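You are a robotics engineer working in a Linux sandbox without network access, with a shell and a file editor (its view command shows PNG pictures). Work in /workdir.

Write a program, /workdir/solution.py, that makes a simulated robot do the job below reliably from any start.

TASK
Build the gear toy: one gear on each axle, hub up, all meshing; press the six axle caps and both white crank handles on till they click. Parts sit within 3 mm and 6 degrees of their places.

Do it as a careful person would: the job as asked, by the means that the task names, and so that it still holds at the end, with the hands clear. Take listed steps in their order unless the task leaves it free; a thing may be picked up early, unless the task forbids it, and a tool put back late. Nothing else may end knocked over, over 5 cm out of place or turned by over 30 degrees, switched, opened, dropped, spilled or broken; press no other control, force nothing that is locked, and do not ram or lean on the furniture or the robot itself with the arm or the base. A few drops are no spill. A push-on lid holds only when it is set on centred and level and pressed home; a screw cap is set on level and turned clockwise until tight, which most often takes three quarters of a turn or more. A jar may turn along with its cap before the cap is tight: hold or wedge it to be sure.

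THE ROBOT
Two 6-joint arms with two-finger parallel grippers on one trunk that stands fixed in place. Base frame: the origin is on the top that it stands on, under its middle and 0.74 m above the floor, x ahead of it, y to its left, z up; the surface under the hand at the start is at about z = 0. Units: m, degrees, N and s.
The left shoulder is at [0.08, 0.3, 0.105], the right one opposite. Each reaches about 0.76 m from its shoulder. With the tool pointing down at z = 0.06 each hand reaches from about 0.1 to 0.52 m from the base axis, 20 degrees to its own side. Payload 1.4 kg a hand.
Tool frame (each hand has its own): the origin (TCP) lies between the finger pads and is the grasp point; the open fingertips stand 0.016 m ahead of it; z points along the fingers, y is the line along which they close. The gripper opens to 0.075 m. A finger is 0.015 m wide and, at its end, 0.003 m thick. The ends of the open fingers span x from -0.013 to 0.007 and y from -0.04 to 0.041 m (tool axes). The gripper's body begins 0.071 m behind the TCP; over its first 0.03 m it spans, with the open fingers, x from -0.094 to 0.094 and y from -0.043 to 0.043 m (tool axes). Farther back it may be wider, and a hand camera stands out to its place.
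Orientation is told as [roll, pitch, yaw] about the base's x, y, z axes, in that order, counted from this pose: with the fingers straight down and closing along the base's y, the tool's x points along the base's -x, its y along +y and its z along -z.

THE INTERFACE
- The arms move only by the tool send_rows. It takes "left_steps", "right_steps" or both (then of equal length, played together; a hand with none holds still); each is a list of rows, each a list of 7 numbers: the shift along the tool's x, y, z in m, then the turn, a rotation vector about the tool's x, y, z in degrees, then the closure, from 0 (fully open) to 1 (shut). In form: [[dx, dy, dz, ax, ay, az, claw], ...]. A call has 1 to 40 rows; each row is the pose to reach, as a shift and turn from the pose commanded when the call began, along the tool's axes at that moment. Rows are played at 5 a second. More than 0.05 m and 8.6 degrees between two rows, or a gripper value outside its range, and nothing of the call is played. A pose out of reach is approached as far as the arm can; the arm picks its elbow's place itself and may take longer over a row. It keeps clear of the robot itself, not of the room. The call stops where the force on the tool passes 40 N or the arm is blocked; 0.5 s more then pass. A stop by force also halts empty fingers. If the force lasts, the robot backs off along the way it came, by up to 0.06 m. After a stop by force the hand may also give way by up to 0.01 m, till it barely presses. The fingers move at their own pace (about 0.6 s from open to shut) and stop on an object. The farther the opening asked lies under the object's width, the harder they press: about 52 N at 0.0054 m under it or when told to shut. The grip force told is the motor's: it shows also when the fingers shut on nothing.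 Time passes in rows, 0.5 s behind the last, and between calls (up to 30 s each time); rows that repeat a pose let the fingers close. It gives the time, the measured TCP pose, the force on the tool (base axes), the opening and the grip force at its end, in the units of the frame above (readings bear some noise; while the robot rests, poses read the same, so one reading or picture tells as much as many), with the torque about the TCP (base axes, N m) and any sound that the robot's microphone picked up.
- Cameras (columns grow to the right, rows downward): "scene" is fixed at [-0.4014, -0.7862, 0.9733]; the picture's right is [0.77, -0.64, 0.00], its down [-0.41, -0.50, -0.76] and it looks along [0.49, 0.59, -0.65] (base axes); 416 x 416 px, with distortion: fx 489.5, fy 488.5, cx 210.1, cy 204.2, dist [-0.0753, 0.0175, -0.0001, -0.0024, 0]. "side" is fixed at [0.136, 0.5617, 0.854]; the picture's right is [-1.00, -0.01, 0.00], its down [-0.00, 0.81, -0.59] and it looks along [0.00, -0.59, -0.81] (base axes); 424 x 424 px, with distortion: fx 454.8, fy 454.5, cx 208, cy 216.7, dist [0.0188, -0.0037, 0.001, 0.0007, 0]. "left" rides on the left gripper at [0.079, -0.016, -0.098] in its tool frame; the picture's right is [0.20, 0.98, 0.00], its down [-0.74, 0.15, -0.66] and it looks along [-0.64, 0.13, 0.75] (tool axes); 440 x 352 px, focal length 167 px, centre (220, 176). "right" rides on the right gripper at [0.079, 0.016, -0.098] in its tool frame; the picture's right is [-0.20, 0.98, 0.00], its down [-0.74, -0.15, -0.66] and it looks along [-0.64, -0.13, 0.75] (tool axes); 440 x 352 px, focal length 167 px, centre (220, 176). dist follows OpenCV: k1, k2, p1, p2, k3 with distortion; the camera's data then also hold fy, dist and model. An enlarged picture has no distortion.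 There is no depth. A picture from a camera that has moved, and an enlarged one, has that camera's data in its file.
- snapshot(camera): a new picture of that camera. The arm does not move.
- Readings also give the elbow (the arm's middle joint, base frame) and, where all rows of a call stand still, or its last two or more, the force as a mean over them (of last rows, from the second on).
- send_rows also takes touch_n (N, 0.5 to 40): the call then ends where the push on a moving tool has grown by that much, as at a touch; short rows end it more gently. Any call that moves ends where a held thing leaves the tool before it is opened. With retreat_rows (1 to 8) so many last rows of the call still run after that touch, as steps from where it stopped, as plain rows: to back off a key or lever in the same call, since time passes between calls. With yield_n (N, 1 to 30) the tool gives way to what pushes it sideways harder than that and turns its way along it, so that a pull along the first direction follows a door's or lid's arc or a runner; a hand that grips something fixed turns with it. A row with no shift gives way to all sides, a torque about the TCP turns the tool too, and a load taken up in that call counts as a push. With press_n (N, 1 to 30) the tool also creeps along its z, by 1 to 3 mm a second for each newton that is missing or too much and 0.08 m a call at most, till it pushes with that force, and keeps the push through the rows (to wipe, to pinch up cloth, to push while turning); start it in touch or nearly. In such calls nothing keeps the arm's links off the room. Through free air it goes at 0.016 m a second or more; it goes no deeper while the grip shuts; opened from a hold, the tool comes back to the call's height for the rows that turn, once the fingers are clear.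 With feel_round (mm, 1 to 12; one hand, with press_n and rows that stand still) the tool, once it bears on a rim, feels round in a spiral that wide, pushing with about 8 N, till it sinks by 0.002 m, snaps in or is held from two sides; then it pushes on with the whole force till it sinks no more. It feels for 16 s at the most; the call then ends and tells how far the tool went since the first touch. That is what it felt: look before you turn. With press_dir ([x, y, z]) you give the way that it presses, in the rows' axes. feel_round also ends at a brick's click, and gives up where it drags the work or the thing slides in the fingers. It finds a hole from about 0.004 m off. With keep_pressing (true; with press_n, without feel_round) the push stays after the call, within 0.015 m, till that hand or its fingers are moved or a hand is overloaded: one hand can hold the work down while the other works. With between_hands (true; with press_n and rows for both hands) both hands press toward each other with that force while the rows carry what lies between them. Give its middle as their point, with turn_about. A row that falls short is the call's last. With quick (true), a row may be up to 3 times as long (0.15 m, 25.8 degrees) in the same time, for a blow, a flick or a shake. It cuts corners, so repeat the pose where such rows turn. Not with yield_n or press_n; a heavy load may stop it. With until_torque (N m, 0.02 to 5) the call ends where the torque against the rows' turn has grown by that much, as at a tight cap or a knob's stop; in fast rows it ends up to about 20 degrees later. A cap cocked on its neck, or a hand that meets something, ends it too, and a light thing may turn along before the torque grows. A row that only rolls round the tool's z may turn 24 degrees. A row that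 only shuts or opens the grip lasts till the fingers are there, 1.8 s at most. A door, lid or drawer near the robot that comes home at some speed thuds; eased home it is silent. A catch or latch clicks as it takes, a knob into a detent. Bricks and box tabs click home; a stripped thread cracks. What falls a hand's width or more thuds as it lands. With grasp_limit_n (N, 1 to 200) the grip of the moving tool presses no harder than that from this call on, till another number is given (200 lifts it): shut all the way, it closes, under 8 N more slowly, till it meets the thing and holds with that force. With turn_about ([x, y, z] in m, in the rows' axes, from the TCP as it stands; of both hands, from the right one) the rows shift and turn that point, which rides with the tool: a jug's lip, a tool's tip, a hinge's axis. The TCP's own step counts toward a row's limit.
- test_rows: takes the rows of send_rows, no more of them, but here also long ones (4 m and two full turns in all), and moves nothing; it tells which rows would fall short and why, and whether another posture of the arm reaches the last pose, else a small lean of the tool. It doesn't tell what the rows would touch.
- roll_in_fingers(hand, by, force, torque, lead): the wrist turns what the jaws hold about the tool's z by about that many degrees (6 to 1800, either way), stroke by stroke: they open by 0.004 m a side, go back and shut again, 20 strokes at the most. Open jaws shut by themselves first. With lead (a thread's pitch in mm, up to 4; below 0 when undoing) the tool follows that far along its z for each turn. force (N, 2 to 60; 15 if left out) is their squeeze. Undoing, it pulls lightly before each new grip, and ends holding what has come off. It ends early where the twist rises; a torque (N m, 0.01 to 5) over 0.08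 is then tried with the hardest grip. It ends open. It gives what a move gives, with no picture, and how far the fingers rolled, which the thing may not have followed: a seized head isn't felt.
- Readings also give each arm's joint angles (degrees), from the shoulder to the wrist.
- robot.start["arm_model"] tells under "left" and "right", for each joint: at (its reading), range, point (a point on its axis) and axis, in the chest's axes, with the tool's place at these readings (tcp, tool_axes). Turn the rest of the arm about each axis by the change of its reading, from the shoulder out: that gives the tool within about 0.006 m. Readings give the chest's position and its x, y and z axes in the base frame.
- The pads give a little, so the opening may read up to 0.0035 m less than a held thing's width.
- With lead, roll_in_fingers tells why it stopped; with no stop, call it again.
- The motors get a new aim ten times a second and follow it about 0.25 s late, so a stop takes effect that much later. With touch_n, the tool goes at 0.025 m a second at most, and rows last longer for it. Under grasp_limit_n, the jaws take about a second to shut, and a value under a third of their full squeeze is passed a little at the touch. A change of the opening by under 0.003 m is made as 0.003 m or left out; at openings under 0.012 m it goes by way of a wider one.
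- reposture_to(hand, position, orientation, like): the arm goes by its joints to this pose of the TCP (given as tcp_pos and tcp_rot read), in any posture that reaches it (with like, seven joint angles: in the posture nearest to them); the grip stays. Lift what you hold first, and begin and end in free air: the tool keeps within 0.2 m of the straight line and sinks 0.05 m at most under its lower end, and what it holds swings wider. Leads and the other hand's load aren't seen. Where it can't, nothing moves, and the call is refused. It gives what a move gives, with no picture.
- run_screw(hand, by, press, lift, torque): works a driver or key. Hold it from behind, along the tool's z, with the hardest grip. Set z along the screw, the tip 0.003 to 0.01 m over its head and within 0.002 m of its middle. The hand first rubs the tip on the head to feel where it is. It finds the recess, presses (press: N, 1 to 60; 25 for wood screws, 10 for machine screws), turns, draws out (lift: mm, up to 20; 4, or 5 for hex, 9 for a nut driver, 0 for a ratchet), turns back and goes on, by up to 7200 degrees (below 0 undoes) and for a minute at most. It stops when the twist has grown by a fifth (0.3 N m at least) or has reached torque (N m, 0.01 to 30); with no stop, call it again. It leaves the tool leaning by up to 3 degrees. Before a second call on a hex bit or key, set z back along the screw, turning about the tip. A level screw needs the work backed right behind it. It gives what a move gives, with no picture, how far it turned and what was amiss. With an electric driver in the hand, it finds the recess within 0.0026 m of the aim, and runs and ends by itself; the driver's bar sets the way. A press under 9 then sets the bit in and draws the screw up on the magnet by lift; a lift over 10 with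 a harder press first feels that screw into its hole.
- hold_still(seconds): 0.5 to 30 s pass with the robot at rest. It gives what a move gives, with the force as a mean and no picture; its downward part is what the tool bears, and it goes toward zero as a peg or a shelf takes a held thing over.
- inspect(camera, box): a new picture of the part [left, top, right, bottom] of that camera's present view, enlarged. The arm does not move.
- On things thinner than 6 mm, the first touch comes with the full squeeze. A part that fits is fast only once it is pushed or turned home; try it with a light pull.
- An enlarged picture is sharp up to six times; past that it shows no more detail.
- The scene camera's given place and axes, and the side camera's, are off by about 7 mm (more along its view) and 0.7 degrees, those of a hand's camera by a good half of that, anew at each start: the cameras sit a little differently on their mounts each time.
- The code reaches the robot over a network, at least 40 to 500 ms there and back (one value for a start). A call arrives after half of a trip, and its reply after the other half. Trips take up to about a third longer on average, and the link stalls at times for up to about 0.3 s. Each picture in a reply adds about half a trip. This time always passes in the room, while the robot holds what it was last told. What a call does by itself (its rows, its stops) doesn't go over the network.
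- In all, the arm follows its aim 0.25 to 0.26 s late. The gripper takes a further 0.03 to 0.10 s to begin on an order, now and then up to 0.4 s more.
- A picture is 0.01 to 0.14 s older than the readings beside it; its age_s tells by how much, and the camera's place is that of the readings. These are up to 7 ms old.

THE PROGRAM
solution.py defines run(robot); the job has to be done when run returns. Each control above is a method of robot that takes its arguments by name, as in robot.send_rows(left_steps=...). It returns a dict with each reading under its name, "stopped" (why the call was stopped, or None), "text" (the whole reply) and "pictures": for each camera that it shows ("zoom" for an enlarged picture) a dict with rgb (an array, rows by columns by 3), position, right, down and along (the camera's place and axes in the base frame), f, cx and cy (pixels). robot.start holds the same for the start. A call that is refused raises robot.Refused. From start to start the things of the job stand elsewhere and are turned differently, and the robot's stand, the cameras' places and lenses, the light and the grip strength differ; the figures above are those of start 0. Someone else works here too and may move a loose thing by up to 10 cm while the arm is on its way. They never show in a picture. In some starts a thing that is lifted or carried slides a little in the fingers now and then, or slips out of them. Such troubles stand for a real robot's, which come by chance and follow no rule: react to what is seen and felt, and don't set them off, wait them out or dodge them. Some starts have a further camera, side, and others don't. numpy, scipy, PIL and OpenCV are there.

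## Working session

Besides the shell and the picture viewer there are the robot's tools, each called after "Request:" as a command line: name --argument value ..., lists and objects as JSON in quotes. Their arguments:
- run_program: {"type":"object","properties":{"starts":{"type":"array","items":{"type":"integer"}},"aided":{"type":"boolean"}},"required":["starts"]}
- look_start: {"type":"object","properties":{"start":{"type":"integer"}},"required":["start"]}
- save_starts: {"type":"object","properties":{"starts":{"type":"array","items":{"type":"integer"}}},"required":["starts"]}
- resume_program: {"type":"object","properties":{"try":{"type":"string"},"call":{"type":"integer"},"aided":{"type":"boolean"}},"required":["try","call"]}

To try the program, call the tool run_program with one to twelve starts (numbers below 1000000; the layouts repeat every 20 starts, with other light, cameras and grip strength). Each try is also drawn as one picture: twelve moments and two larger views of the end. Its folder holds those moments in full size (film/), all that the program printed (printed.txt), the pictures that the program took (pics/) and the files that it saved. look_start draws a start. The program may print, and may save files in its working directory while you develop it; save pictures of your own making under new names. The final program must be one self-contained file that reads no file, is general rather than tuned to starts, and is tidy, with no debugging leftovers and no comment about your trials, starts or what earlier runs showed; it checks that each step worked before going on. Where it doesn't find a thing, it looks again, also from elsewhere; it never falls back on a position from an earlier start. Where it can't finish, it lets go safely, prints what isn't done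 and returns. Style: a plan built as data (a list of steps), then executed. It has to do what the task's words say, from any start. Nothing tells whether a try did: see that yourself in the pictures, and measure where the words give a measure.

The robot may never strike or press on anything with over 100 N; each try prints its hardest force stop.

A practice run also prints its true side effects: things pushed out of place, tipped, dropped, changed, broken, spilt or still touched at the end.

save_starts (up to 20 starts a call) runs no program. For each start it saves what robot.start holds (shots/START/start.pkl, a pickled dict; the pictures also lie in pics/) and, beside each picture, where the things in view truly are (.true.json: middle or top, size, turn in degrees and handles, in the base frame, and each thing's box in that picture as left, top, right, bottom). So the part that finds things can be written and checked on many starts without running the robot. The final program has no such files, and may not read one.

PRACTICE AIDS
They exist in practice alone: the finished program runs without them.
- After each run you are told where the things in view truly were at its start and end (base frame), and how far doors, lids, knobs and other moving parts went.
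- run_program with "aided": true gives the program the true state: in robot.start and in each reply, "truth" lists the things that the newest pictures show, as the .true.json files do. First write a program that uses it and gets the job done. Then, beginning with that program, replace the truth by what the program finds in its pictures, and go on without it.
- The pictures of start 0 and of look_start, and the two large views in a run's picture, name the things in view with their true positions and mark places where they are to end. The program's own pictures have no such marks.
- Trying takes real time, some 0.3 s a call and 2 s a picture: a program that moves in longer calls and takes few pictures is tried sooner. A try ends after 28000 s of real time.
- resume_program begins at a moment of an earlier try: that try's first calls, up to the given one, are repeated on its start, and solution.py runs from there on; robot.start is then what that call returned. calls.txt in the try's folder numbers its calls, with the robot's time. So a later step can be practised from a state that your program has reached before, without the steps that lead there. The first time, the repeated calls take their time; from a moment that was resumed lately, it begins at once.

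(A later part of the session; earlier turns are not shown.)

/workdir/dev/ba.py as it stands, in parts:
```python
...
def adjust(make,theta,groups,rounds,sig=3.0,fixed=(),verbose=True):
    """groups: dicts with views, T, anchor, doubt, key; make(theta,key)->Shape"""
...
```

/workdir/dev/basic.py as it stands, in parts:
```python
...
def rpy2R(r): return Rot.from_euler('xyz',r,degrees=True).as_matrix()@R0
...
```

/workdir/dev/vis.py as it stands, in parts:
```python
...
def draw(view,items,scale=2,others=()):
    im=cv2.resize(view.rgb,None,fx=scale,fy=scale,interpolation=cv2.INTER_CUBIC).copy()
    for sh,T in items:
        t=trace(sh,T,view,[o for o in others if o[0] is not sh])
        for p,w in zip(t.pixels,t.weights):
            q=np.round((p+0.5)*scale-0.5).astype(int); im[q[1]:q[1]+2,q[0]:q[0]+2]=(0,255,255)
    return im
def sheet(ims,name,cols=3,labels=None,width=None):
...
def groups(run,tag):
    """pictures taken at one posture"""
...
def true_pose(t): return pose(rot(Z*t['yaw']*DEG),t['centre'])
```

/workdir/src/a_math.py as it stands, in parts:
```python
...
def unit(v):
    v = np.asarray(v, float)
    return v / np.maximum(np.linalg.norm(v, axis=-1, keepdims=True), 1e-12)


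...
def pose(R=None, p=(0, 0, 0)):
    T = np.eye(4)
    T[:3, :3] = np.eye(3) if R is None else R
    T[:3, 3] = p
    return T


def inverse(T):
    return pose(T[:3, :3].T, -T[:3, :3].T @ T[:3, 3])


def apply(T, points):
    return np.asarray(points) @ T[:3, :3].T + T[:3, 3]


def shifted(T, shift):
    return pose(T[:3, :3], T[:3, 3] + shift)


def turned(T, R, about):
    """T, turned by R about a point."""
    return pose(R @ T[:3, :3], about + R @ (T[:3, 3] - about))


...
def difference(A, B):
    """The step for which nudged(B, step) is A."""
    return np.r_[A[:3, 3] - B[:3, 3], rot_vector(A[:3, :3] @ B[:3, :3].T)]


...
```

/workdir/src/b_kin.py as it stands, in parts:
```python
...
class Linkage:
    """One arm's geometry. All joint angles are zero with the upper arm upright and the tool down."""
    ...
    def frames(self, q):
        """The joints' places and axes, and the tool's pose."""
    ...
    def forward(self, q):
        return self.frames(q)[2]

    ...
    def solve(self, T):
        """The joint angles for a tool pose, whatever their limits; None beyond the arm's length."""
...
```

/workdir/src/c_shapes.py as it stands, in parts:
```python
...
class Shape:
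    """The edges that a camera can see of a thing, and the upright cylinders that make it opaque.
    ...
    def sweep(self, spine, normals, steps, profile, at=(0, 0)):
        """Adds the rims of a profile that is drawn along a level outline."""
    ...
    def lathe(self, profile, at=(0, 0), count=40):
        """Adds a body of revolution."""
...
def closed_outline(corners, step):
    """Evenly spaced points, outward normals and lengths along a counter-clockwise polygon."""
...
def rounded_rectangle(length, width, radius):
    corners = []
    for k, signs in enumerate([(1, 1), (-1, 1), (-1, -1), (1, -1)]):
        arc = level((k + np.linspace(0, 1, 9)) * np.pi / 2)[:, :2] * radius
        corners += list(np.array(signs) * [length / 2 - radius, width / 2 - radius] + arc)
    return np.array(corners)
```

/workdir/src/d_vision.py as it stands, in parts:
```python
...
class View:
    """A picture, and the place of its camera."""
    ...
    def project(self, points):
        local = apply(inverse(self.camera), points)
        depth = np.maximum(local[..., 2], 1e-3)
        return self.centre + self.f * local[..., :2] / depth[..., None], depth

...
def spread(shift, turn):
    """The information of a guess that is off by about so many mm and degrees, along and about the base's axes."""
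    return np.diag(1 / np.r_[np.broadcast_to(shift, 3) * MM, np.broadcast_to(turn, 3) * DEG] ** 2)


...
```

View /workdir/view/a.png

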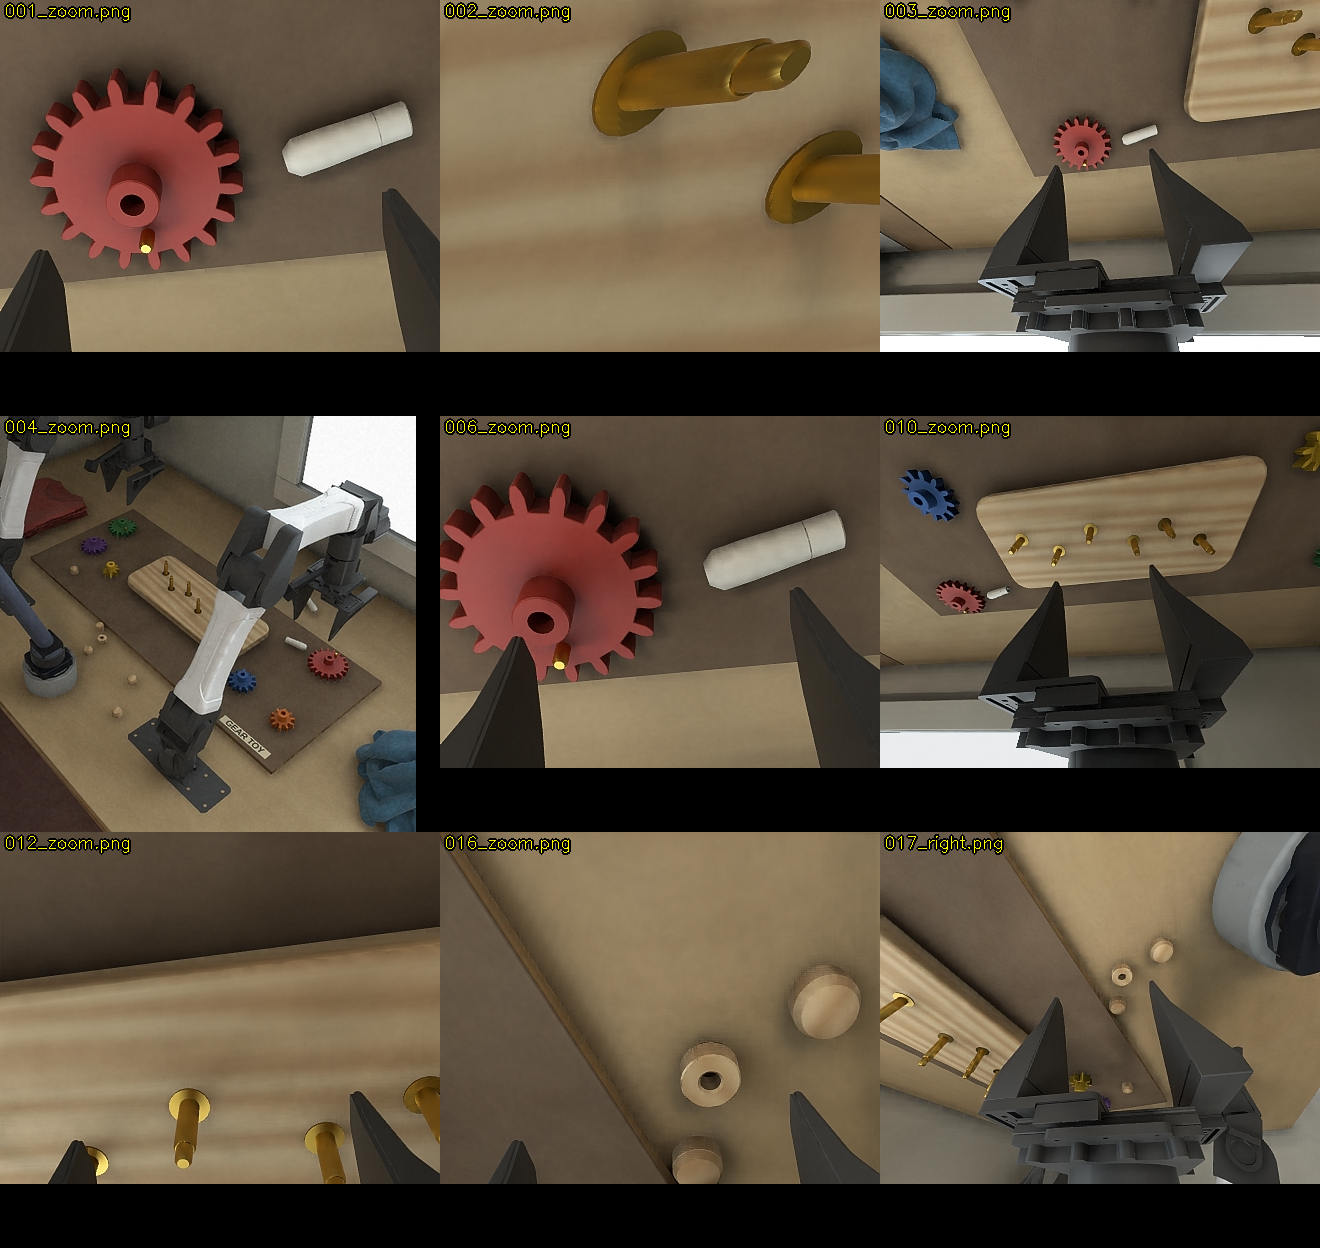

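```bash
cd /workdir/dev; cat > hand.py <<'E'
from ba import *
class Wire(Shape):
    def contours(s,eye): return s.rims[:,:3],s.rims[:,3:6],s.rims[:,12],s.rims[:,13]
def wires(s,pts,w):
    pts=np.array(pts,float)
    for a,b in zip(pts,pts[1:]):
        for k in range(w):
            p=(a+(b-a)*(k+.5)/w)*MM
            s.rims=np.vstack([s.rims,np.r_[p,unit(b-a),0,0,-1,0,0,-1,np.linalg.norm(b-a)/w*MM,1,1]])
def fingers(gap,hand):
    s=Wire()
    for side in (-1,1):
        m=lambda P:[(x,side*(gap/2+y),z) for x,y,z in P]
        wires(s,m([(5.22,0,14.23),(5.22,2.83,14.23)]),3)
        wires(s,m([(5.22,2.83,14.23),(5.58,7.55,-13.13),(5.75,23.04,-50.37)]),16)
        if gap/2-side*(16 if hand=='right' else -16)>8:
            wires(s,m([(5.22,0,14.23),(-7.1,0,13.96)]),8); wires(s,m([(-7.1,0,13.96),(-39.11,0,-30)]),24)
    return s
PIECES=[[(5.3,0,14.3),(5.3,2.9,14.3),(-7.2,0,14.1),(-7.2,2.9,14.1),(5.6,0,-13),(5.6,7.6,-13),(-27,0,-13),(-27,7.6,-13)],
        [(5.6,0,-13),(5.6,7.6,-13),(-27,0,-13),(-27,7.6,-13),(6,0,-62),(6,23.5,-50),(6,23.5,-62),(-48,0,-42),(-48,10,-42),(-48,0,-75),(-48,23,-75)]]
def cover(v,cam_in_tool,gap):
    T=v.camera@inverse(cam_in_tool); m=np.zeros(v.rgb.shape[:2],np.uint8)
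    P=[[(x,s*(gap/2+y),z) for x,y,z in p] for s in(-1,1) for p in PIECES]+[list(itertools.product((-48,15),(-55,55),(-58,-150)))]
    for p in P:
        px=v.project(apply(T,np.array(p)*MM))[0]
        cv2.fillConvexPoly(m,cv2.convexHull(np.round(np.clip(px,-5000,5000)).astype(np.int32)),1)
    v.covered=cv2.dilate(m,np.ones((7,7),np.uint8))
def tool_of(st,h): return pose(rpy2R(st[h+'_tcp_rot']),st[h+'_tcp_pos'])
def mount(G,h):
    """true camera in tool from finger pictures"""
    g=[g for g in G if g['hand']==h][0]; T=tool_of(g['state'],h); vs=[]
    for v in g['views']:
        w=View.__new__(View); w.__dict__.update(v.__dict__); w.camera=inverse(T)@v.camera; vs.append(w)
    S=fingers(g['state'][h+'_finger_gap']*1000,h)
    F=fit(S,np.eye(4),[v for v in vs if v.f<200],spread(3,.4),(14,10,7)); F=fit(S,F.pose,vs,spread(3,.4),(6,4,3,2),anchor=np.eye(4))
    return inverse(F.pose)@vs[0].camera, vs[0].camera
E
cat > t7.py <<'E'
from hand import *
A=[(123,-10.5),(79,14),(29,-11.6),(-22.7,8.4),(-62,-7.7),(-106,17.7)]
th=dict(bw=324,bh=136,cr=20,th=18,er=3,wr=8,wt=1,sr=4,sh=28,tr=3,ht=38,ch=1,c2=1,c3=1)
for i,a in enumerate(A): th[f'x{i}'],th[f'y{i}']=a
OUT=closed_outline(rounded_rectangle(324,136,20),3)
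def make(t,key=None):
    s=Shape(); P,N,L=OUT; core=np.clip(P,[-142,-48],[142,48]); n=unit(P-core)
    P2=core*[(t['bw']/2-t['cr'])/142,(t['bh']/2-t['cr'])/48]+n*t['cr']; er=t['er']; th=t['th']
    s.sweep(P2,N,L,[(-9,-th,0),(-er,-th,0),(0,-th+er,0),(0,-er,0),(-er*.3,-er*.3,0),(-er,0,0),(-9,0,0)])
    for i in range(6): s.lathe([(0,0,0),(t['wr'],0,1),(t['wr'],t['wt'],0.0),(t['sr'],t['wt'],0),(t['sr'],t['sh']-t['c2'],0),(t['tr'],t['sh'],0),(t['tr'],t['ht']-t['c3'],0),(t['tr']-t['ch'],t['ht'],0),(0,t['ht'],0)],(t[f'x{i}'],t[f'y{i}']),24)
    return s
if __name__=='__main__':
  S=make(th); out=[]; ims=[]
  for run in ('005_start0','005_start15','005_start3'):
    Gf=groups(run,'fing'); M={h:mount(Gf,h) for h in HANDS}
    prev={h:np.eye(4) for h in HANDS}
    for g in groups(run,'base'):
        h=g['hand']; t=g['truth'][0]; T=true_pose(t); T[2,3]=0.028; g['true']=T; g['tool']=tool_of(g['state'],h); g['mount']=M[h][0]
        for v in g['views']: v.camera=g['tool']@M[h][0]; cover(v,M[h][0],75)
        v=g['views'][0]; best=None; rng=np.random.default_rng(0)
        for k in range(12):
            G=g['tool']@prev[h]@inverse(g['tool'])@T if k==0 else turned(T,rot(rng.normal(0,3*DEG,3)),g['tool'][:3,3]+[0,0,.05])
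            F=fit(S,G,[v],spread(15,4),(25,16,10,6,3),anchor=T)
            if best is None or F.support>best.support: best=F
            if best.share>0.6: break
        prev[h]=inverse(g['tool'])@best.pose@inverse(T)@g['tool']
        g['T']=best.pose; g['anchor']=T; g['doubt']=spread(30,10); out.append(g); print(run,h,k,round(best.share,2),end='; ',flush=True)
        ims.append(draw(v,[(S,best.pose)],1))
  pickle.dump([{k:v for k,v in g.items() if k not in('views',)} for g in out],open('/tmp/base0.pkl','wb'))
  sheet(ims[::7],'a',4)
E
time python t7.py
```

```text
005_start0 right 11 0.54; 005_start0 right 11 0.53; 005_start0 right 11 0.59; 005_start0 right 11 0.58; 005_start0 right 0 0.62; 005_start0 right 11 0.54; 005_start0 right 11 0.52; 005_start0 right 0 0.62; 005_start0 right 11 0.49; 005_start0 right 11 0.6; 005_start0 right 11 0.49; 005_start0 right 11 0.48; 005_start0 right 11 0.6; 005_start0 right 11 0.52; 005_start0 left 11 0.47; 005_start0 left 11 0.51; 005_start0 left 11 0.56; 005_start0 left 11 0.56; 005_start0 left 11 0.43; 005_start0 left 11 0.58; 005_start0 left 11 0.48; 005_start0 left 11 0.55; 005_start0 left 11 0.52; 005_start0 left 11 0.52; 005_start0 left 11 0.59; 005_start0 left 11 0.48; 005_start0 left 0 0.65; 005_start0 left 11 0.54; 005_start15 right 11 0.58; 005_start15 right 11 0.55; 005_start15 right 0 0.6; 005_start15 right 11 0.51; 005_start15 right 11 0.46; 005_start15 right 11 0.6; 005_start15 right 0 0.6; 005_start15 right 11 0.57; 005_start15 right 11 0.55; 005_start15 right 0 0.6; 005_start15 right 11 0.58; 005_start15 right 11 0.41; 005_start15 right 3 0.62; 005_start15 right 11 0.57; 005_start15 left 11 0.49; 005_start15 left 11 0.53; 005_start15 left 11 0.53; 005_start15 left 11 0.55; 005_start15 left 11 0.35; 005_start15 left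 0 0.64; 005_start15 left 11 0.46; 005_start15 left 8 0.6; 005_start15 left 11 0.55; 005_start15 left 11 0.57; 005_start15 left 11 0.52; 005_start15 left 11 0.54; 005_start15 left 11 0.5; 005_start15 left 11 0.52; 005_start3 right 11 0.59; 005_start3 right 11 0.51; 005_start3 right 11 0.51; 005_start3 right 11 0.51; 005_start3 right 0 0.63; 005_start3 right 11 0.49; 005_start3 right 0 0.62; 005_start3 right 11 0.54; 005_start3 right 11 0.58; 005_start3 right 11 0.57; 005_start3 right 11 0.56; 005_start3 right 11 0.55; 005_start3 right 11 0.59; 005_start3 right 11 0.59; 005_start3 left 11 0.54; 005_start3 left 11 0.55; 005_start3 left 11 0.57; 005_start3 left 0 0.67; 005_start3 left 0 0.61; 005_start3 left 11 0.54; 005_start3 left 11 0.57; 005_start3 left 11 0.48; 005_start3 left 11 0.56; 005_start3 left 0 0.6; 005_start3 left 11 0.59; 005_start3 left 11 0.59; 005_start3 left 11 0.55; 005_start3 left 11 0.53; 
real	0m16.119s
user	0m15.661s
sys	0m0.612s
```

View /workdir/view/a.png

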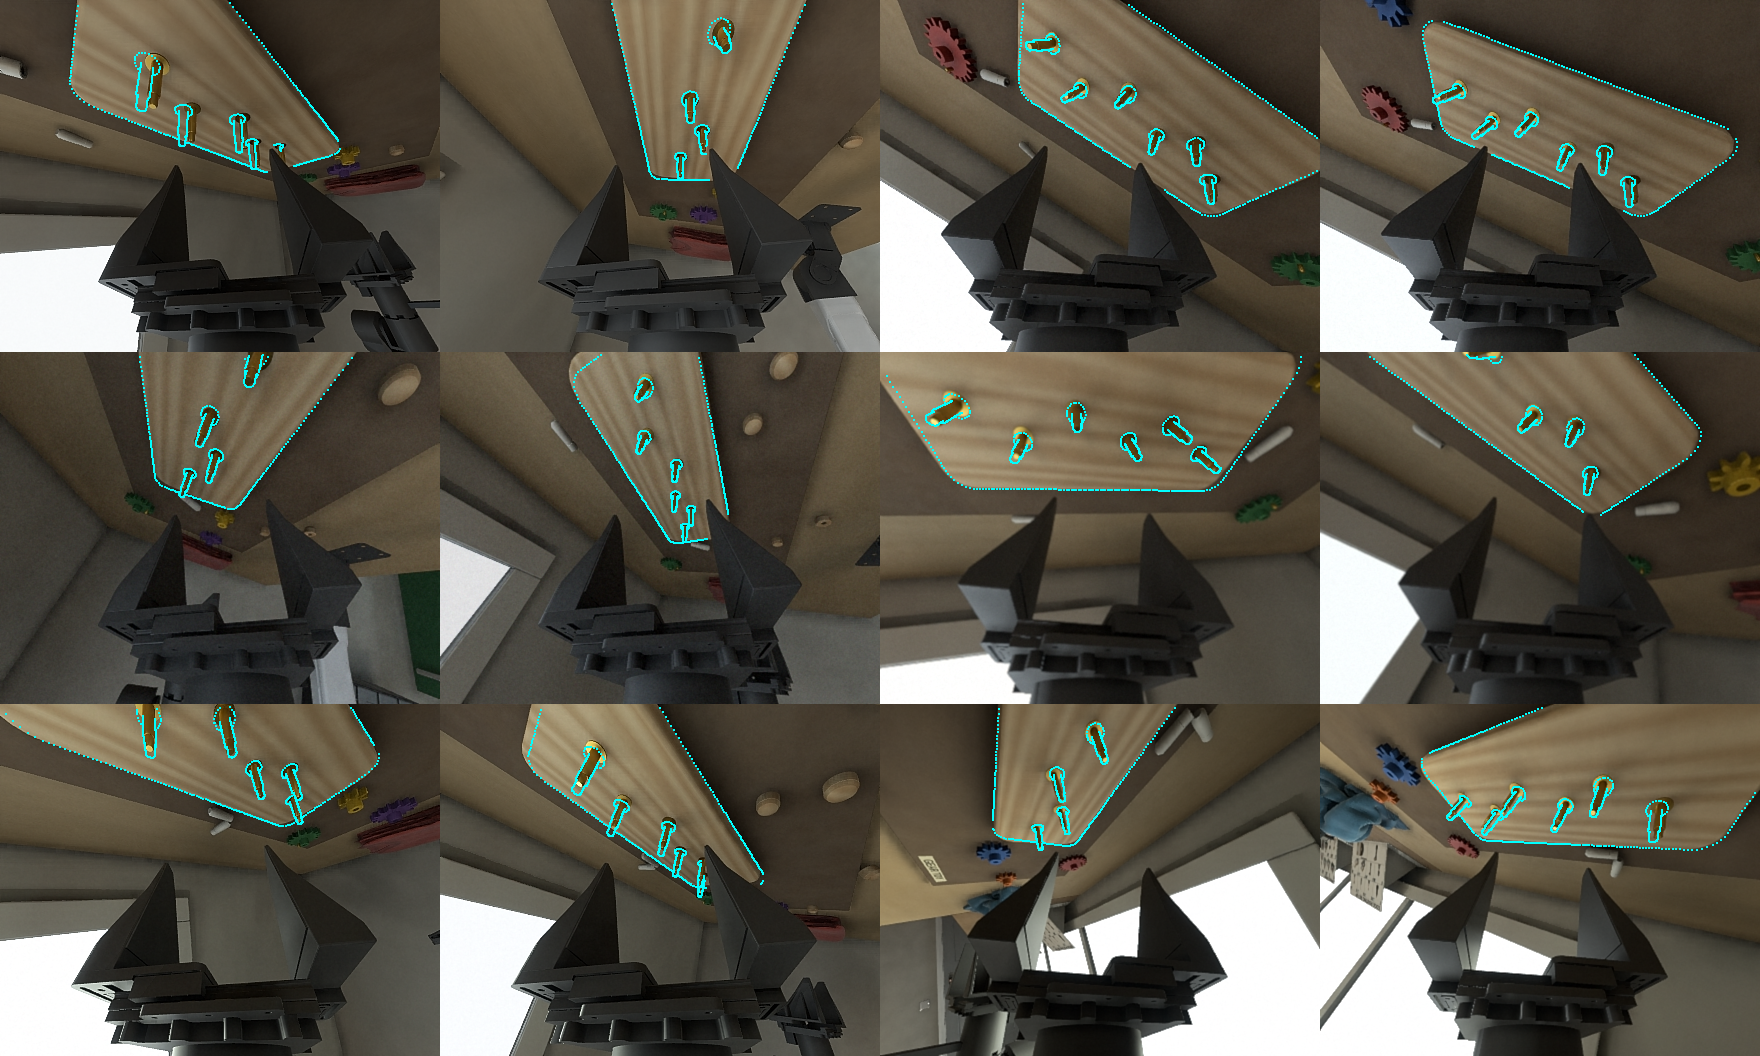

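```bash
cd /workdir/dev; cat > t8.py <<'E'
from t7 import *
G0=pickle.load(open('/tmp/base0.pkl','rb')); G=[]
for run in ('005_start0','005_start15','005_start3'): G+=groups(run,'base')
for g,o in zip(G,G0):
    g.update(o)
    for v in g['views']: v.camera=g['tool']@g['mount']; cover(v,g['mount'],75)
    g['all']=g['views']; g['views']=g['all'][:1]
P=[k for k in th if k[0] in 'xy']
th,sd=adjust(make,th,G,(10,8,6,5,4),sig=5,fixed=[k for k in th if k not in P+['ht']])
for g in G: g['views']=g['all'][:2]
th,sd=adjust(make,th,G,(6,5,4,3),sig=5,fixed=['bw','th'])
for g in G: g['views']=g['all']
th,sd=adjust(make,th,G,(6,5,4,3,3,2,2),sig=5,fixed=['bw'])
print({k:round(float(v),2) for k,v in sd.items()})
A=np.array([[th[f'x{i}'],th[f'y{i}']] for i in range(6)]); print(np.linalg.norm(np.diff(A,axis=0),axis=1))
print(np.round([g['fit'].share for g in G],2))
pickle.dump((th,[{k:v for k,v in g.items() if k not in('views','all')} for g in G]),open('/tmp/base1.pkl','wb'))
S=make(th)
sheet([draw(G[i]['views'][j],[(S,G[i]['T'])],1.3) for i,j in ((0,1),(0,2),(3,2),(31,2),(56,2),(73,2))],'a',3)
E
time python t8.py
```

```text
reach 10 used 84 of 84 rms 1.500 share 0.75 step 4.393
reach 8 used 84 of 84 rms 0.847 share 0.82 step 2.342
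reach 6 used 84 of 84 rms 0.523 share 0.84 step 0.911
reach 5 used 84 of 84 rms 0.445 share 0.84 step 0.170
reach 4 used 84 of 84 rms 0.403 share 0.84 step 0.185
{'bw': 324.0, 'bh': 136.0, 'cr': 20.0, 'th': 18.0, 'er': 3.0, 'wr': 8.0, 'wt': 1.0, 'sr': 4.0, 'sh': 28.0, 'tr': 3.0, 'ht': 35.05, 'ch': 1.0, 'c2': 1.0, 'c3': 1.0, 'x0': 118.06, 'y0': -15.21, 'x1': 74.02, 'y1': 6.19, 'x2': 26.41, 'y2': -17.11, 'x3': -26.46, 'y3': 4.31, 'x4': -63.87, 'y4': -12.31, 'x5': -110.5, 'y5': 12.5}
reach 6 used 84 of 84 rms 0.480 share 0.86 step 5.878
reach 5 used 84 of 84 rms 0.347 share 0.87 step 0.791
reach 4 used 84 of 84 rms 0.320 share 0.87 step 1.154
reach 3 used 84 of 84 rms 0.276 share 0.86 step 0.699
{'bw': 324.0, 'bh': 135.97, 'cr': 25.88, 'th': 18.0, 'er': 2.84, 'wr': 7.83, 'wt': 1.36, 'sr': 3.9, 'sh': 28.56, 'tr': 3.0, 'ht': 35.48, 'ch': 0.66, 'c2': 1.53, 'c3': 1.25, 'x0': 117.79, 'y0': -15.49, 'x1': 73.95, 'y1': 5.87, 'x2': 26.54, 'y2': -17.35, 'x3': -26.12, 'y3': 3.95, 'x4': -63.33, 'y4': -12.63, 'x5': -109.92, 'y5': 12.11}
reach 6 used 84 of 84 rms 0.359 share 0.88 step 1.768
reach 5 used 84 of 84 rms 0.318 share 0.88 step 0.217
reach 4 used 84 of 84 rms 0.292 share 0.88 step 0.159
reach 3 used 84 of 84 rms 0.268 share 0.87 step 0.134
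reach 3 used 84 of 84 rms 0.267 share 0.87 step 0.084
reach 2 used 84 of 84 rms 0.233 share 0.84 step 0.132
reach 2 used 84 of 84 rms 0.232 share 0.84 step 0.071
{'bw': 324.0, 'bh': 136.08, 'cr': 25.84, 'th': 19.57, 'er': 3.94, 'wr': 7.88, 'wt': 1.14, 'sr': 3.93, 'sh': 29.32, 'tr': 2.97, 'ht': 35.86, 'ch': 1.06, 'c2': 2.49, 'c3': 1.63, 'x0': 117.42, 'y0': -15.79, 'x1': 73.67, 'y1': 5.49, 'x2': 26.39, 'y2': -17.62, 'x3': -26.1, 'y3': 3.6, 'x4': -63.19, 'y4': -12.92, 'x5': -109.65, 'y5': 11.77}
{'bh': 0.04, 'cr': 0.09, 'th': 0.11, 'er': 0.1, 'wr': 0.01, 'wt': 0.04, 'sr': 0.0, 'sh': 0.09, 'tr': 0.01, 'ht': 0.06, 'ch': 0.06, 'c2': 0.11, 'c3': 0.07, 'x0': 0.04, 'y0': 0.03, 'x1': 0.03, 'y1': 0.03, 'x2': 0.03, 'y2': 0.03, 'x3': 0.03, 'y3': 0.03, 'x4': 0.04, 'y4': 0.03, 'x5': 0.04, 'y5': 0.04}
[48.6485 52.632  56.616  40.612  52.6081]
[0.87 0.87 0.9  0.88 0.89 0.86 0.87 0.91 0.87 0.9  0.89 0.88 0.88 0.89 0.86 0.81 0.83 0.84 0.81 0.86 0.83 0.86 0.84 0.85 0.84 0.83 0.83 0.83 0.84 0.83 0.85 0.85 0.82
 0.87 0.88 0.77 0.86 0.88 0.84 0.86 0.85 0.89 0.8  0.81 0.83 0.81 0.82 0.78 0.81 0.84 0.8  0.75 0.74 0.75 0.79 0.8  0.83 0.88 0.85 0.83 0.87 0.84 0.83 0.84 0.89 0.86
 0.85 0.85 0.84 0.87 0.83 0.82 0.86 0.85 0.84 0.84 0.83 0.82 0.84 0.84 0.86 0.79 0.8  0.82]
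real	0m42.670s
user	1m1.174s
sys	0m0.356s
```

View /workdir/view/a.png

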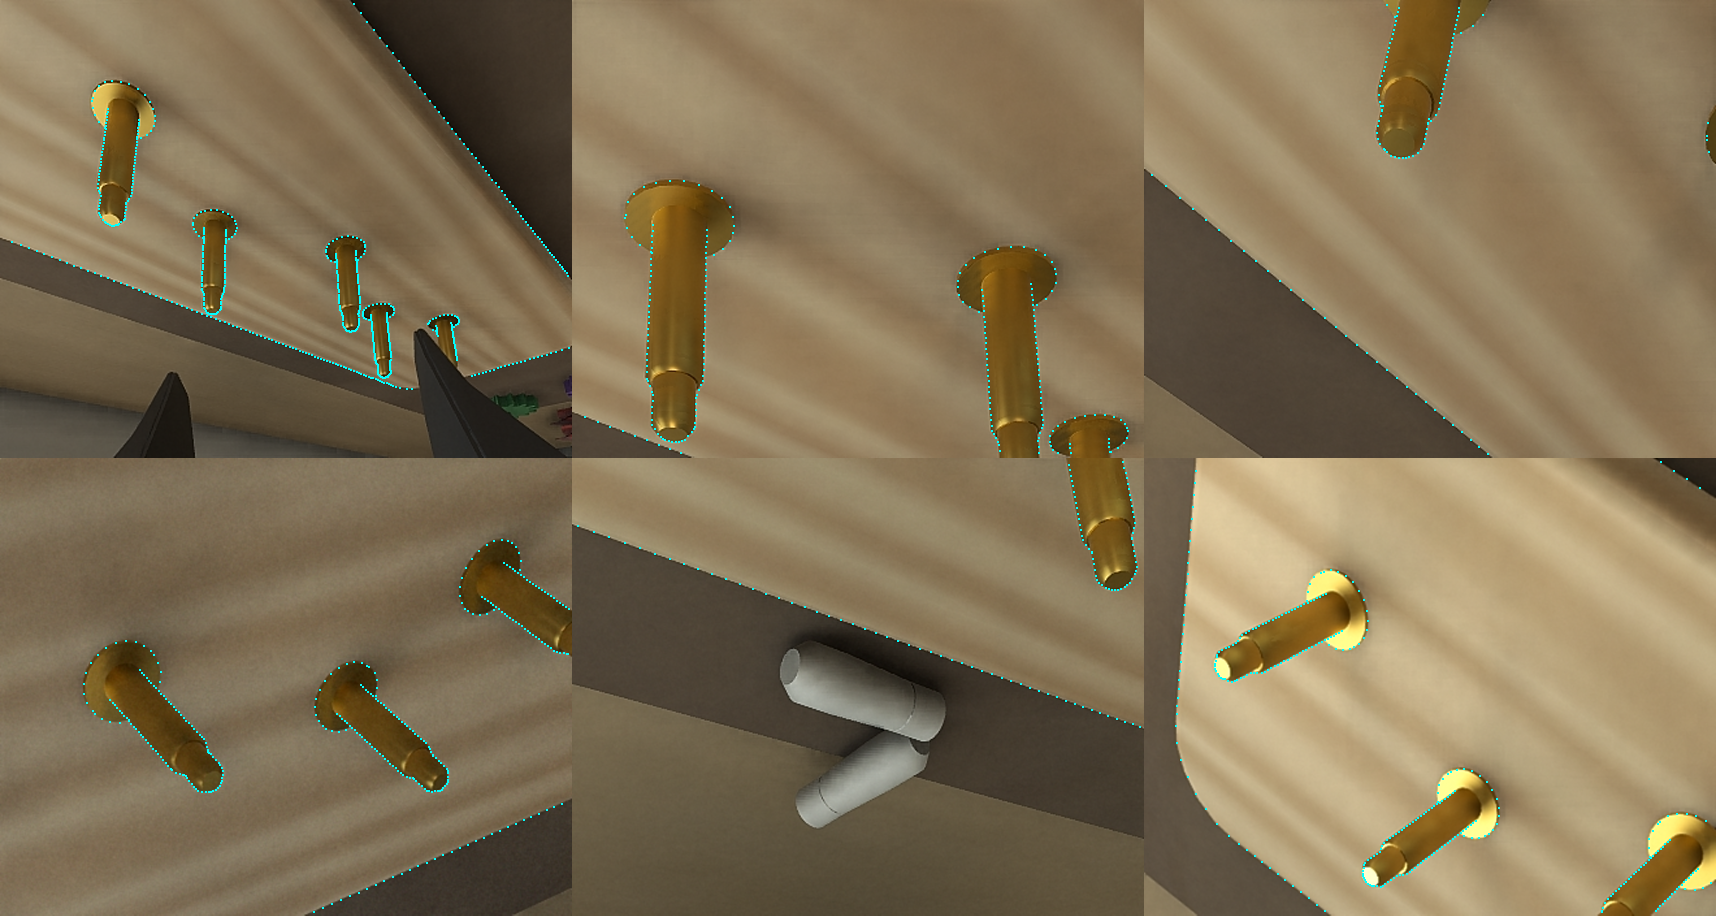

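```bash
cd /workdir/dev; cat > t9.py <<'E'
from hand import *
from scipy.optimize import least_squares
th,G=pickle.load(open('/tmp/base1.pkl','rb'))
for run in ('005_start0','005_start15','005_start3'):
  gs=[g for g in G if g['run']==run]; st=gs[0]['start']
  print(run,{(tuple(g['truth'][0]['centre']),g['truth'][0]['yaw']) for g in gs})
  for h in HANDS:
    L=Linkage(st['arm_model'][h],np.array(st['chest position'])); gg=[g for g in gs if g['hand']==h]
    Q=[L.solve(g['tool']) for g in gg]; Tt=[]
    for g in gg:
        B=g['true'].copy(); B[2,3]=0.030
        Tt.append(B@inverse(g['T'])@g['tool'])
    D=np.array([L.solve(T)-q for T,q in zip(Tt,Q)])/DEG
    print(h); 
    if run=='005_start0' or (h=='right' and run=='005_start3'):
      for q,d in zip(Q,D): print(np.round(q/DEG).astype(int),np.round(d,2))
    print('mean',D.mean(0).round(2),'sd',D.std(0).round(2))
E
python t9.py
```

```text
005_start0 {((0.34, -0.04, 0.037), -90.0)}
left
[-44  24 -12 -36  -5  57] [-0.06 -0.31  0.88 -0.48 -0.42  0.3 ]
[-62  14   7 -50   5 -36] [ 0.12  0.04  0.61 -0.22 -0.28  0.41]
[-42  13  -6 -22 -13  13] [-0.17 -0.36  0.89 -0.4  -0.28  0.38]
[-42  20 -11 -26  -3  61] [-0.05 -0.31  0.8  -0.43 -0.54  0.39]
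[-44  20  -4 -42 -15  -2] [ 0.22 -0.07  0.53 -0.07 -0.27  0.36]
[-44  21 -19 -17 -10 -56] [-0.17 -0.36  0.83 -0.35 -0.16  0.5 ]
[-49  31 -26 -27  -8   6] [ 0.18 -0.32  1.04 -0.48 -0.35  0.32]
[-44  24 -10 -32  -9  47] [-0.13 -0.16  0.71 -0.37 -0.35  0.35]
[-57  17  -6 -43  -2 -29] [ 0.09  0.08  0.31  0.17 -0.3   0.44]
[-44   2  15 -44  10  64] [-0.22 -0.29  0.69 -0.34 -0.55  0.35]
[-44  16  -5 -26  -4  24] [ 0.1  -0.47  0.98 -0.5  -0.25  0.62]
[-44  12  -1 -43  -7  24] [-0.16 -0.13  0.49 -0.04 -0.27  0.29]
[-55   8  12 -50   9  56] [ 0.27  0.03  0.44 -0.17 -0.78  0.22]
[-55  32 -27 -26   7 -14] [ 0.28  0.04  0.51 -0.02 -0.56  0.37]
mean [ 0.02 -0.19  0.69 -0.26 -0.38  0.38] sd [0.17 0.18 0.21 0.2  0.16 0.09]
right
[ 37  -8  30 -54   6  12] [ 0.4   1.43 -1.02  1.25 -1.51  3.88]
[ 39   7   1 -27 -15  -5] [ 0.37  1.26 -1.13  1.37 -1.19  3.92]
[ 51  28 -16 -37 -12   1] [ 0.2   1.57 -1.74  1.89 -1.28  4.07]
[ 40   8   7 -37  -4  16] [ 0.65  1.38 -1.18  1.44 -1.48  3.91]
[ 45   3   6 -25 -11  11] [ 0.3   1.4  -1.14  1.37 -1.28  4.02]
[ 28  18 -13 -12  16 -18] [ 0.88  1.36 -1.48  1.55 -1.47  3.77]
[ 33   7  10 -32  -1 -26] [ 0.43  1.29 -1.12  1.33 -1.23  3.86]
[ 50  24 -15 -26   0  44] [ 0.25  1.56 -1.73  1.83 -1.55  3.98]
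[ 38 -12  23 -44  -8 -57] [ 0.78  1.28 -0.77  1.03 -1.18  3.86]
[ 31  10   5 -22  10 -40] [ 0.76  1.14 -0.99  1.15 -1.39  3.73]
[ 37  22  -8 -28   2 -28] [ 0.41  1.35 -1.44  1.57 -1.29  3.8 ]
[ 29   0  21 -47  13 -54] [ 0.86  1.32 -0.95  1.06 -1.45  3.8 ]
[ 43  18  -3 -23  -3 -23] [ 0.36  1.36 -1.36  1.46 -1.28  3.84]
[ 27   7   6 -37  10  -8] [ 0.85  1.34 -1.18  1.43 -1.59  3.64]
mean [ 0.54  1.36 -1.23  1.41 -1.37  3.86] sd [0.24 0.11 0.28 0.24 0.13 0.11]
005_start15 {((0.389, 0.069, 0.037), -91.0)}
left
mean [ 0.41  2.48 -2.52  3.41  1.43 -1.01] sd [0.23 0.32 0.79 0.51 0.36 0.14]
right
mean [ 0.42 -1.69  3.43 -2.95  0.88 -1.43] sd [0.18 0.71 1.35 0.74 0.29 0.17]
005_start3 {((0.39, -0.09, 0.037), -90.0)}
left
mean [-1.89 -1.36  2.8  -3.31  2.72  0.84] sd [0.15 0.53 1.06 0.64 0.26 0.14]
right
[ 24   6   9 -47  11  18] [ 0.9  -2.85  2.86 -2.72 -0.24 -2.41]
[ 18   8  10 -47  20 -30] [ 0.44 -3.02  3.21 -3.05  0.49 -1.96]
[ 39  19  -7 -35  -7 -44] [ 1.06 -2.84  4.04 -3.93  0.06 -2.84]
[ 39  24 -13 -29  -8 -61] [ 1.31 -3.    4.49 -4.28  0.16 -2.9 ]
[ 31  17  -9 -18  -3 -25] [ 1.12 -2.92  3.81 -3.66  0.17 -2.95]
[ 28  12  -4 -31   4 -45] [ 0.92 -2.9   3.44 -3.36  0.21 -2.54]
[ 48  -2  28 -57 -20  26] [ 1.75 -2.03  1.95 -1.89 -0.93 -3.56]
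[ 34  -6  27 -49  -5  32] [ 1.55 -2.67  2.14 -2.05 -0.64 -3.05]
[ 30   7   9 -32   2   9] [ 1.22 -2.91  3.16 -3.12 -0.29 -2.87]
[ 25   6   5 -29  -4 -13] [ 0.9  -2.97  3.06 -2.89  0.19 -2.74]
[ 43  19 -16 -25 -10 -34] [ 1.34 -2.83  4.08 -3.82 -0.11 -3.18]
[ 23  21 -17 -15  -6 -51] [ 0.53 -3.29  4.37 -4.05  0.7  -2.39]
[ 25 -11  29 -51  12  65] [ 0.95 -3.14  2.28 -2.25 -0.79 -2.78]
[ 37   7   2 -32   4  20] [ 1.33 -2.57  2.88 -2.98 -0.61 -3.13]
mean [ 1.09 -2.85  3.27 -3.15 -0.12 -2.81] sd [0.35 0.29 0.78 0.73 0.47 0.38]
```

```bash
cd /workdir/dev; cat > t10.py <<'E'
from hand import *
from scipy.optimize import least_squares
th,G=pickle.load(open('/tmp/base1.pkl','rb'))
def grav(L,q):
    P,A,T=L.frames(q); ms=[(0.8,(P[1]+P[2])/2,2),(0.6,(P[2]+P[3])/2,3),(0.3,P[3],3),(0.3,P[4],4),(0.7,apply(T,[-0.03,0,-0.1]),6)]
    return np.array([sum(np.cross(c-P[j],-Z*9.81*m)@A[j] for m,c,n in ms if n>j) for j in range(6)])
def model(L,q,x,use):
    dq=x[:6]*DEG
    if 'g' in use: dq=dq+x[12:18]*grav(L,q)*DEG
    if 's' in use: dq=dq+x[18:24]*q*0.02
    l0=L.links.copy()
    if 'l' in use: L.links=l0*(1+0.01*x[24:30,None])
    T=L.forward(q+dq); L.links=l0
    if 'b' in use: T=shifted(turned(T,rot(x[9:12]*DEG),L.foot),x[6:9]*3*MM)
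    if 't' in use: T=T@pose(rot(x[33:36]*DEG*.2),x[30:33]*MM*.5)
    return T
for run in ('005_start0','005_start15','005_start3'):
  gs=[g for g in G if g['run']==run]; st=gs[0]['start']
  for h in HANDS:
    L=Linkage(st['arm_model'][h],np.array(st['chest position'])); gg=[g for g in gs if g['hand']==h]
    Q=[L.solve(g['tool']) for g in gg]; Tt=[]
    for g in gg:
        B=g['true'].copy(); B[2,3]=0.030
        Tt.append(B@inverse(g['T'])@g['tool'])
    print(run,h)
    for use in ('','b','bt','bg','bs','bl','bgt','bgslt'):
        def res(x): return np.r_[np.concatenate([difference(model(L,q,x,use),T)/np.r_[[.3*MM]*3,[.1*DEG]*3] for q,T in zip(Q,Tt)]),x/3]
        r=least_squares(res,np.zeros(36)); e=r.fun[:-36].reshape(-1,6)*np.r_[[.3]*3,[.1]*3]
        print('  %6s'%use,np.sqrt((e**2).mean(0)).round(2),*( [r.x[:6].round(1),(r.x[6:9]*3).round(1),r.x[9:12].round(1)] if use in('b','bg') else []),*([r.x[12:18].round(2)] if use=='bg' else []))
E
python t10.py
```

```text
005_start0 left
         [0.85 0.84 0.55 0.15 0.16 0.2 ]
       b [0.62 0.75 0.42 0.15 0.11 0.21] [ 0.3 -1.1  0.1  0.4 -1.1  0.2] [-0.5 -0.4 -2.6] [1.  0.1 0.2]
      bt [0.63 0.52 0.3  0.08 0.11 0.17]
      bg [0.56 0.72 0.27 0.14 0.12 0.17] [ 0.2 -2.2  1.4  0.5 -1.   0.2] [ 1.4 -2.1 -4.9] [0.9 0.1 0.2] [-0.    0.12 -0.26  0.53 -0.6   2.57]
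      bs [0.57 0.54 0.21 0.09 0.11 0.14]
      bl [0.61 0.64 0.34 0.15 0.11 0.21]
     bgt [0.58 0.52 0.22 0.06 0.09 0.16]
   bgslt [0.58 0.49 0.16 0.05 0.08 0.14]
005_start0 right
         [1.01 1.12 0.78 0.14 0.09 0.18]
       b [0.49 0.65 0.34 0.13 0.09 0.18] [ 0.1 -0.2  0.   1.5 -0.9  4. ] [ 4.4  3.7 -1.4] [-0.5 -0.1  0.1]
      bt [0.45 0.46 0.25 0.08 0.08 0.14]
      bg [0.4  0.63 0.24 0.13 0.1  0.14] [ 0.2 -0.9  0.8  1.6 -1.   4. ] [ 5.2  3.9 -2.3] [-0.6  0.2  0.1] [ 0.    0.05 -0.19  0.43 -0.84  2.46]
      bs [0.42 0.6  0.2  0.1  0.05 0.13]
      bl [0.45 0.54 0.25 0.13 0.09 0.17]
     bgt [0.38 0.49 0.24 0.04 0.05 0.12]
   bgslt [0.37 0.46 0.16 0.03 0.04 0.12]
005_start15 left
         [1.05 1.95 1.45 0.36 0.16 0.24]
       b [0.65 0.81 0.4  0.24 0.1  0.21] [-0.4  0.6  0.1  3.3  1.4  0.3] [14.8  1.6 -3.2] [-0.  -0.8 -0.4]
      bt [0.57 0.84 0.37 0.1  0.07 0.19]
      bg [0.63 0.81 0.36 0.25 0.09 0.2 ] [-0.4  0.3  1.2  3.3  1.5  0.3] [15.3  1.  -3.6] [-0.1 -0.7 -0.4] [ 0.    0.02 -0.23  0.2  -0.34  1.52]
      bs [0.59 0.78 0.36 0.19 0.07 0.18]
      bl [0.6  0.8  0.37 0.24 0.1  0.21]
     bgt [0.57 0.83 0.37 0.07 0.06 0.18]
   bgslt [0.56 0.79 0.35 0.06 0.04 0.17]
005_start15 right
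         [1.44 1.17 1.42 0.28 0.34 0.2 ]
       b [0.81 0.83 0.39 0.21 0.13 0.2 ] [-0.5  0.3  0.1 -1.6  2.3 -0.6] [-8.6  0.2 -0.5] [-0.6 -0.8 -0.5]
      bt [0.71 0.73 0.32 0.12 0.09 0.17]
      bg [0.77 0.8  0.32 0.19 0.13 0.18] [-0.4 -0.2  1.2 -1.6  2.2 -0.6] [-6.6  2.5 -3.1] [ 0.  -1.2 -0.4] [ 0.    0.09 -0.15  0.56  0.85  2.71]
      bs [0.76 0.67 0.28 0.16 0.09 0.17]
      bl [0.79 0.67 0.42 0.21 0.13 0.2 ]
     bgt [0.68 0.76 0.25 0.07 0.07 0.17]
   bgslt [0.68 0.66 0.22 0.06 0.05 0.16]
005_start3 left
         [1.38 0.96 1.53 0.28 0.31 0.21]
       b [0.74 0.79 0.41 0.17 0.12 0.22] [-0.   0.2  0.3 -1.9  1.  -0.4] [-10.2  -5.   -3. ] [ 0.3 -1.  -0. ]
      bt [0.7  0.66 0.33 0.08 0.06 0.16]
      bg [0.74 0.68 0.29 0.17 0.11 0.17] [ 0.  -0.6  1.  -2.1  1.2 -0.4] [-10.9  -5.4  -3.7] [ 0.5 -0.5 -0. ] [-0.    0.04 -0.22  0.85 -1.28  1.95]
      bs [0.64 0.52 0.29 0.16 0.11 0.11]
      bl [0.73 0.61 0.33 0.17 0.12 0.21]
     bgt [0.7  0.6  0.27 0.08 0.06 0.15]
   bgslt [0.64 0.48 0.25 0.05 0.06 0.1 ]
005_start3 right
         [1.04 1.58 2.75 0.33 0.23 0.25]
       b [0.62 0.81 0.3  0.25 0.11 0.26] [ 0.1  0.5  0.1 -3.   0.9 -2.2] [-12.8  -4.8   1.1] [-0.4 -0.6  0.1]
      bt [0.44 0.65 0.29 0.06 0.08 0.15]
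      bg [0.57 0.77 0.23 0.22 0.12 0.19] [ 0.   0.  -0.3 -2.9  0.9 -2.1] [-15.   -4.9   0.6] [-0.8  0.1 -0. ] [ 0.   -0.01 -0.05  0.27 -2.76  1.97]
      bs [0.55 0.69 0.18 0.21 0.12 0.22]
      bl [0.48 0.76 0.21 0.24 0.1  0.25]
     bgt [0.48 0.55 0.19 0.06 0.07 0.13]
   bgslt [0.43 0.51 0.17 0.05 0.06 0.11]
```

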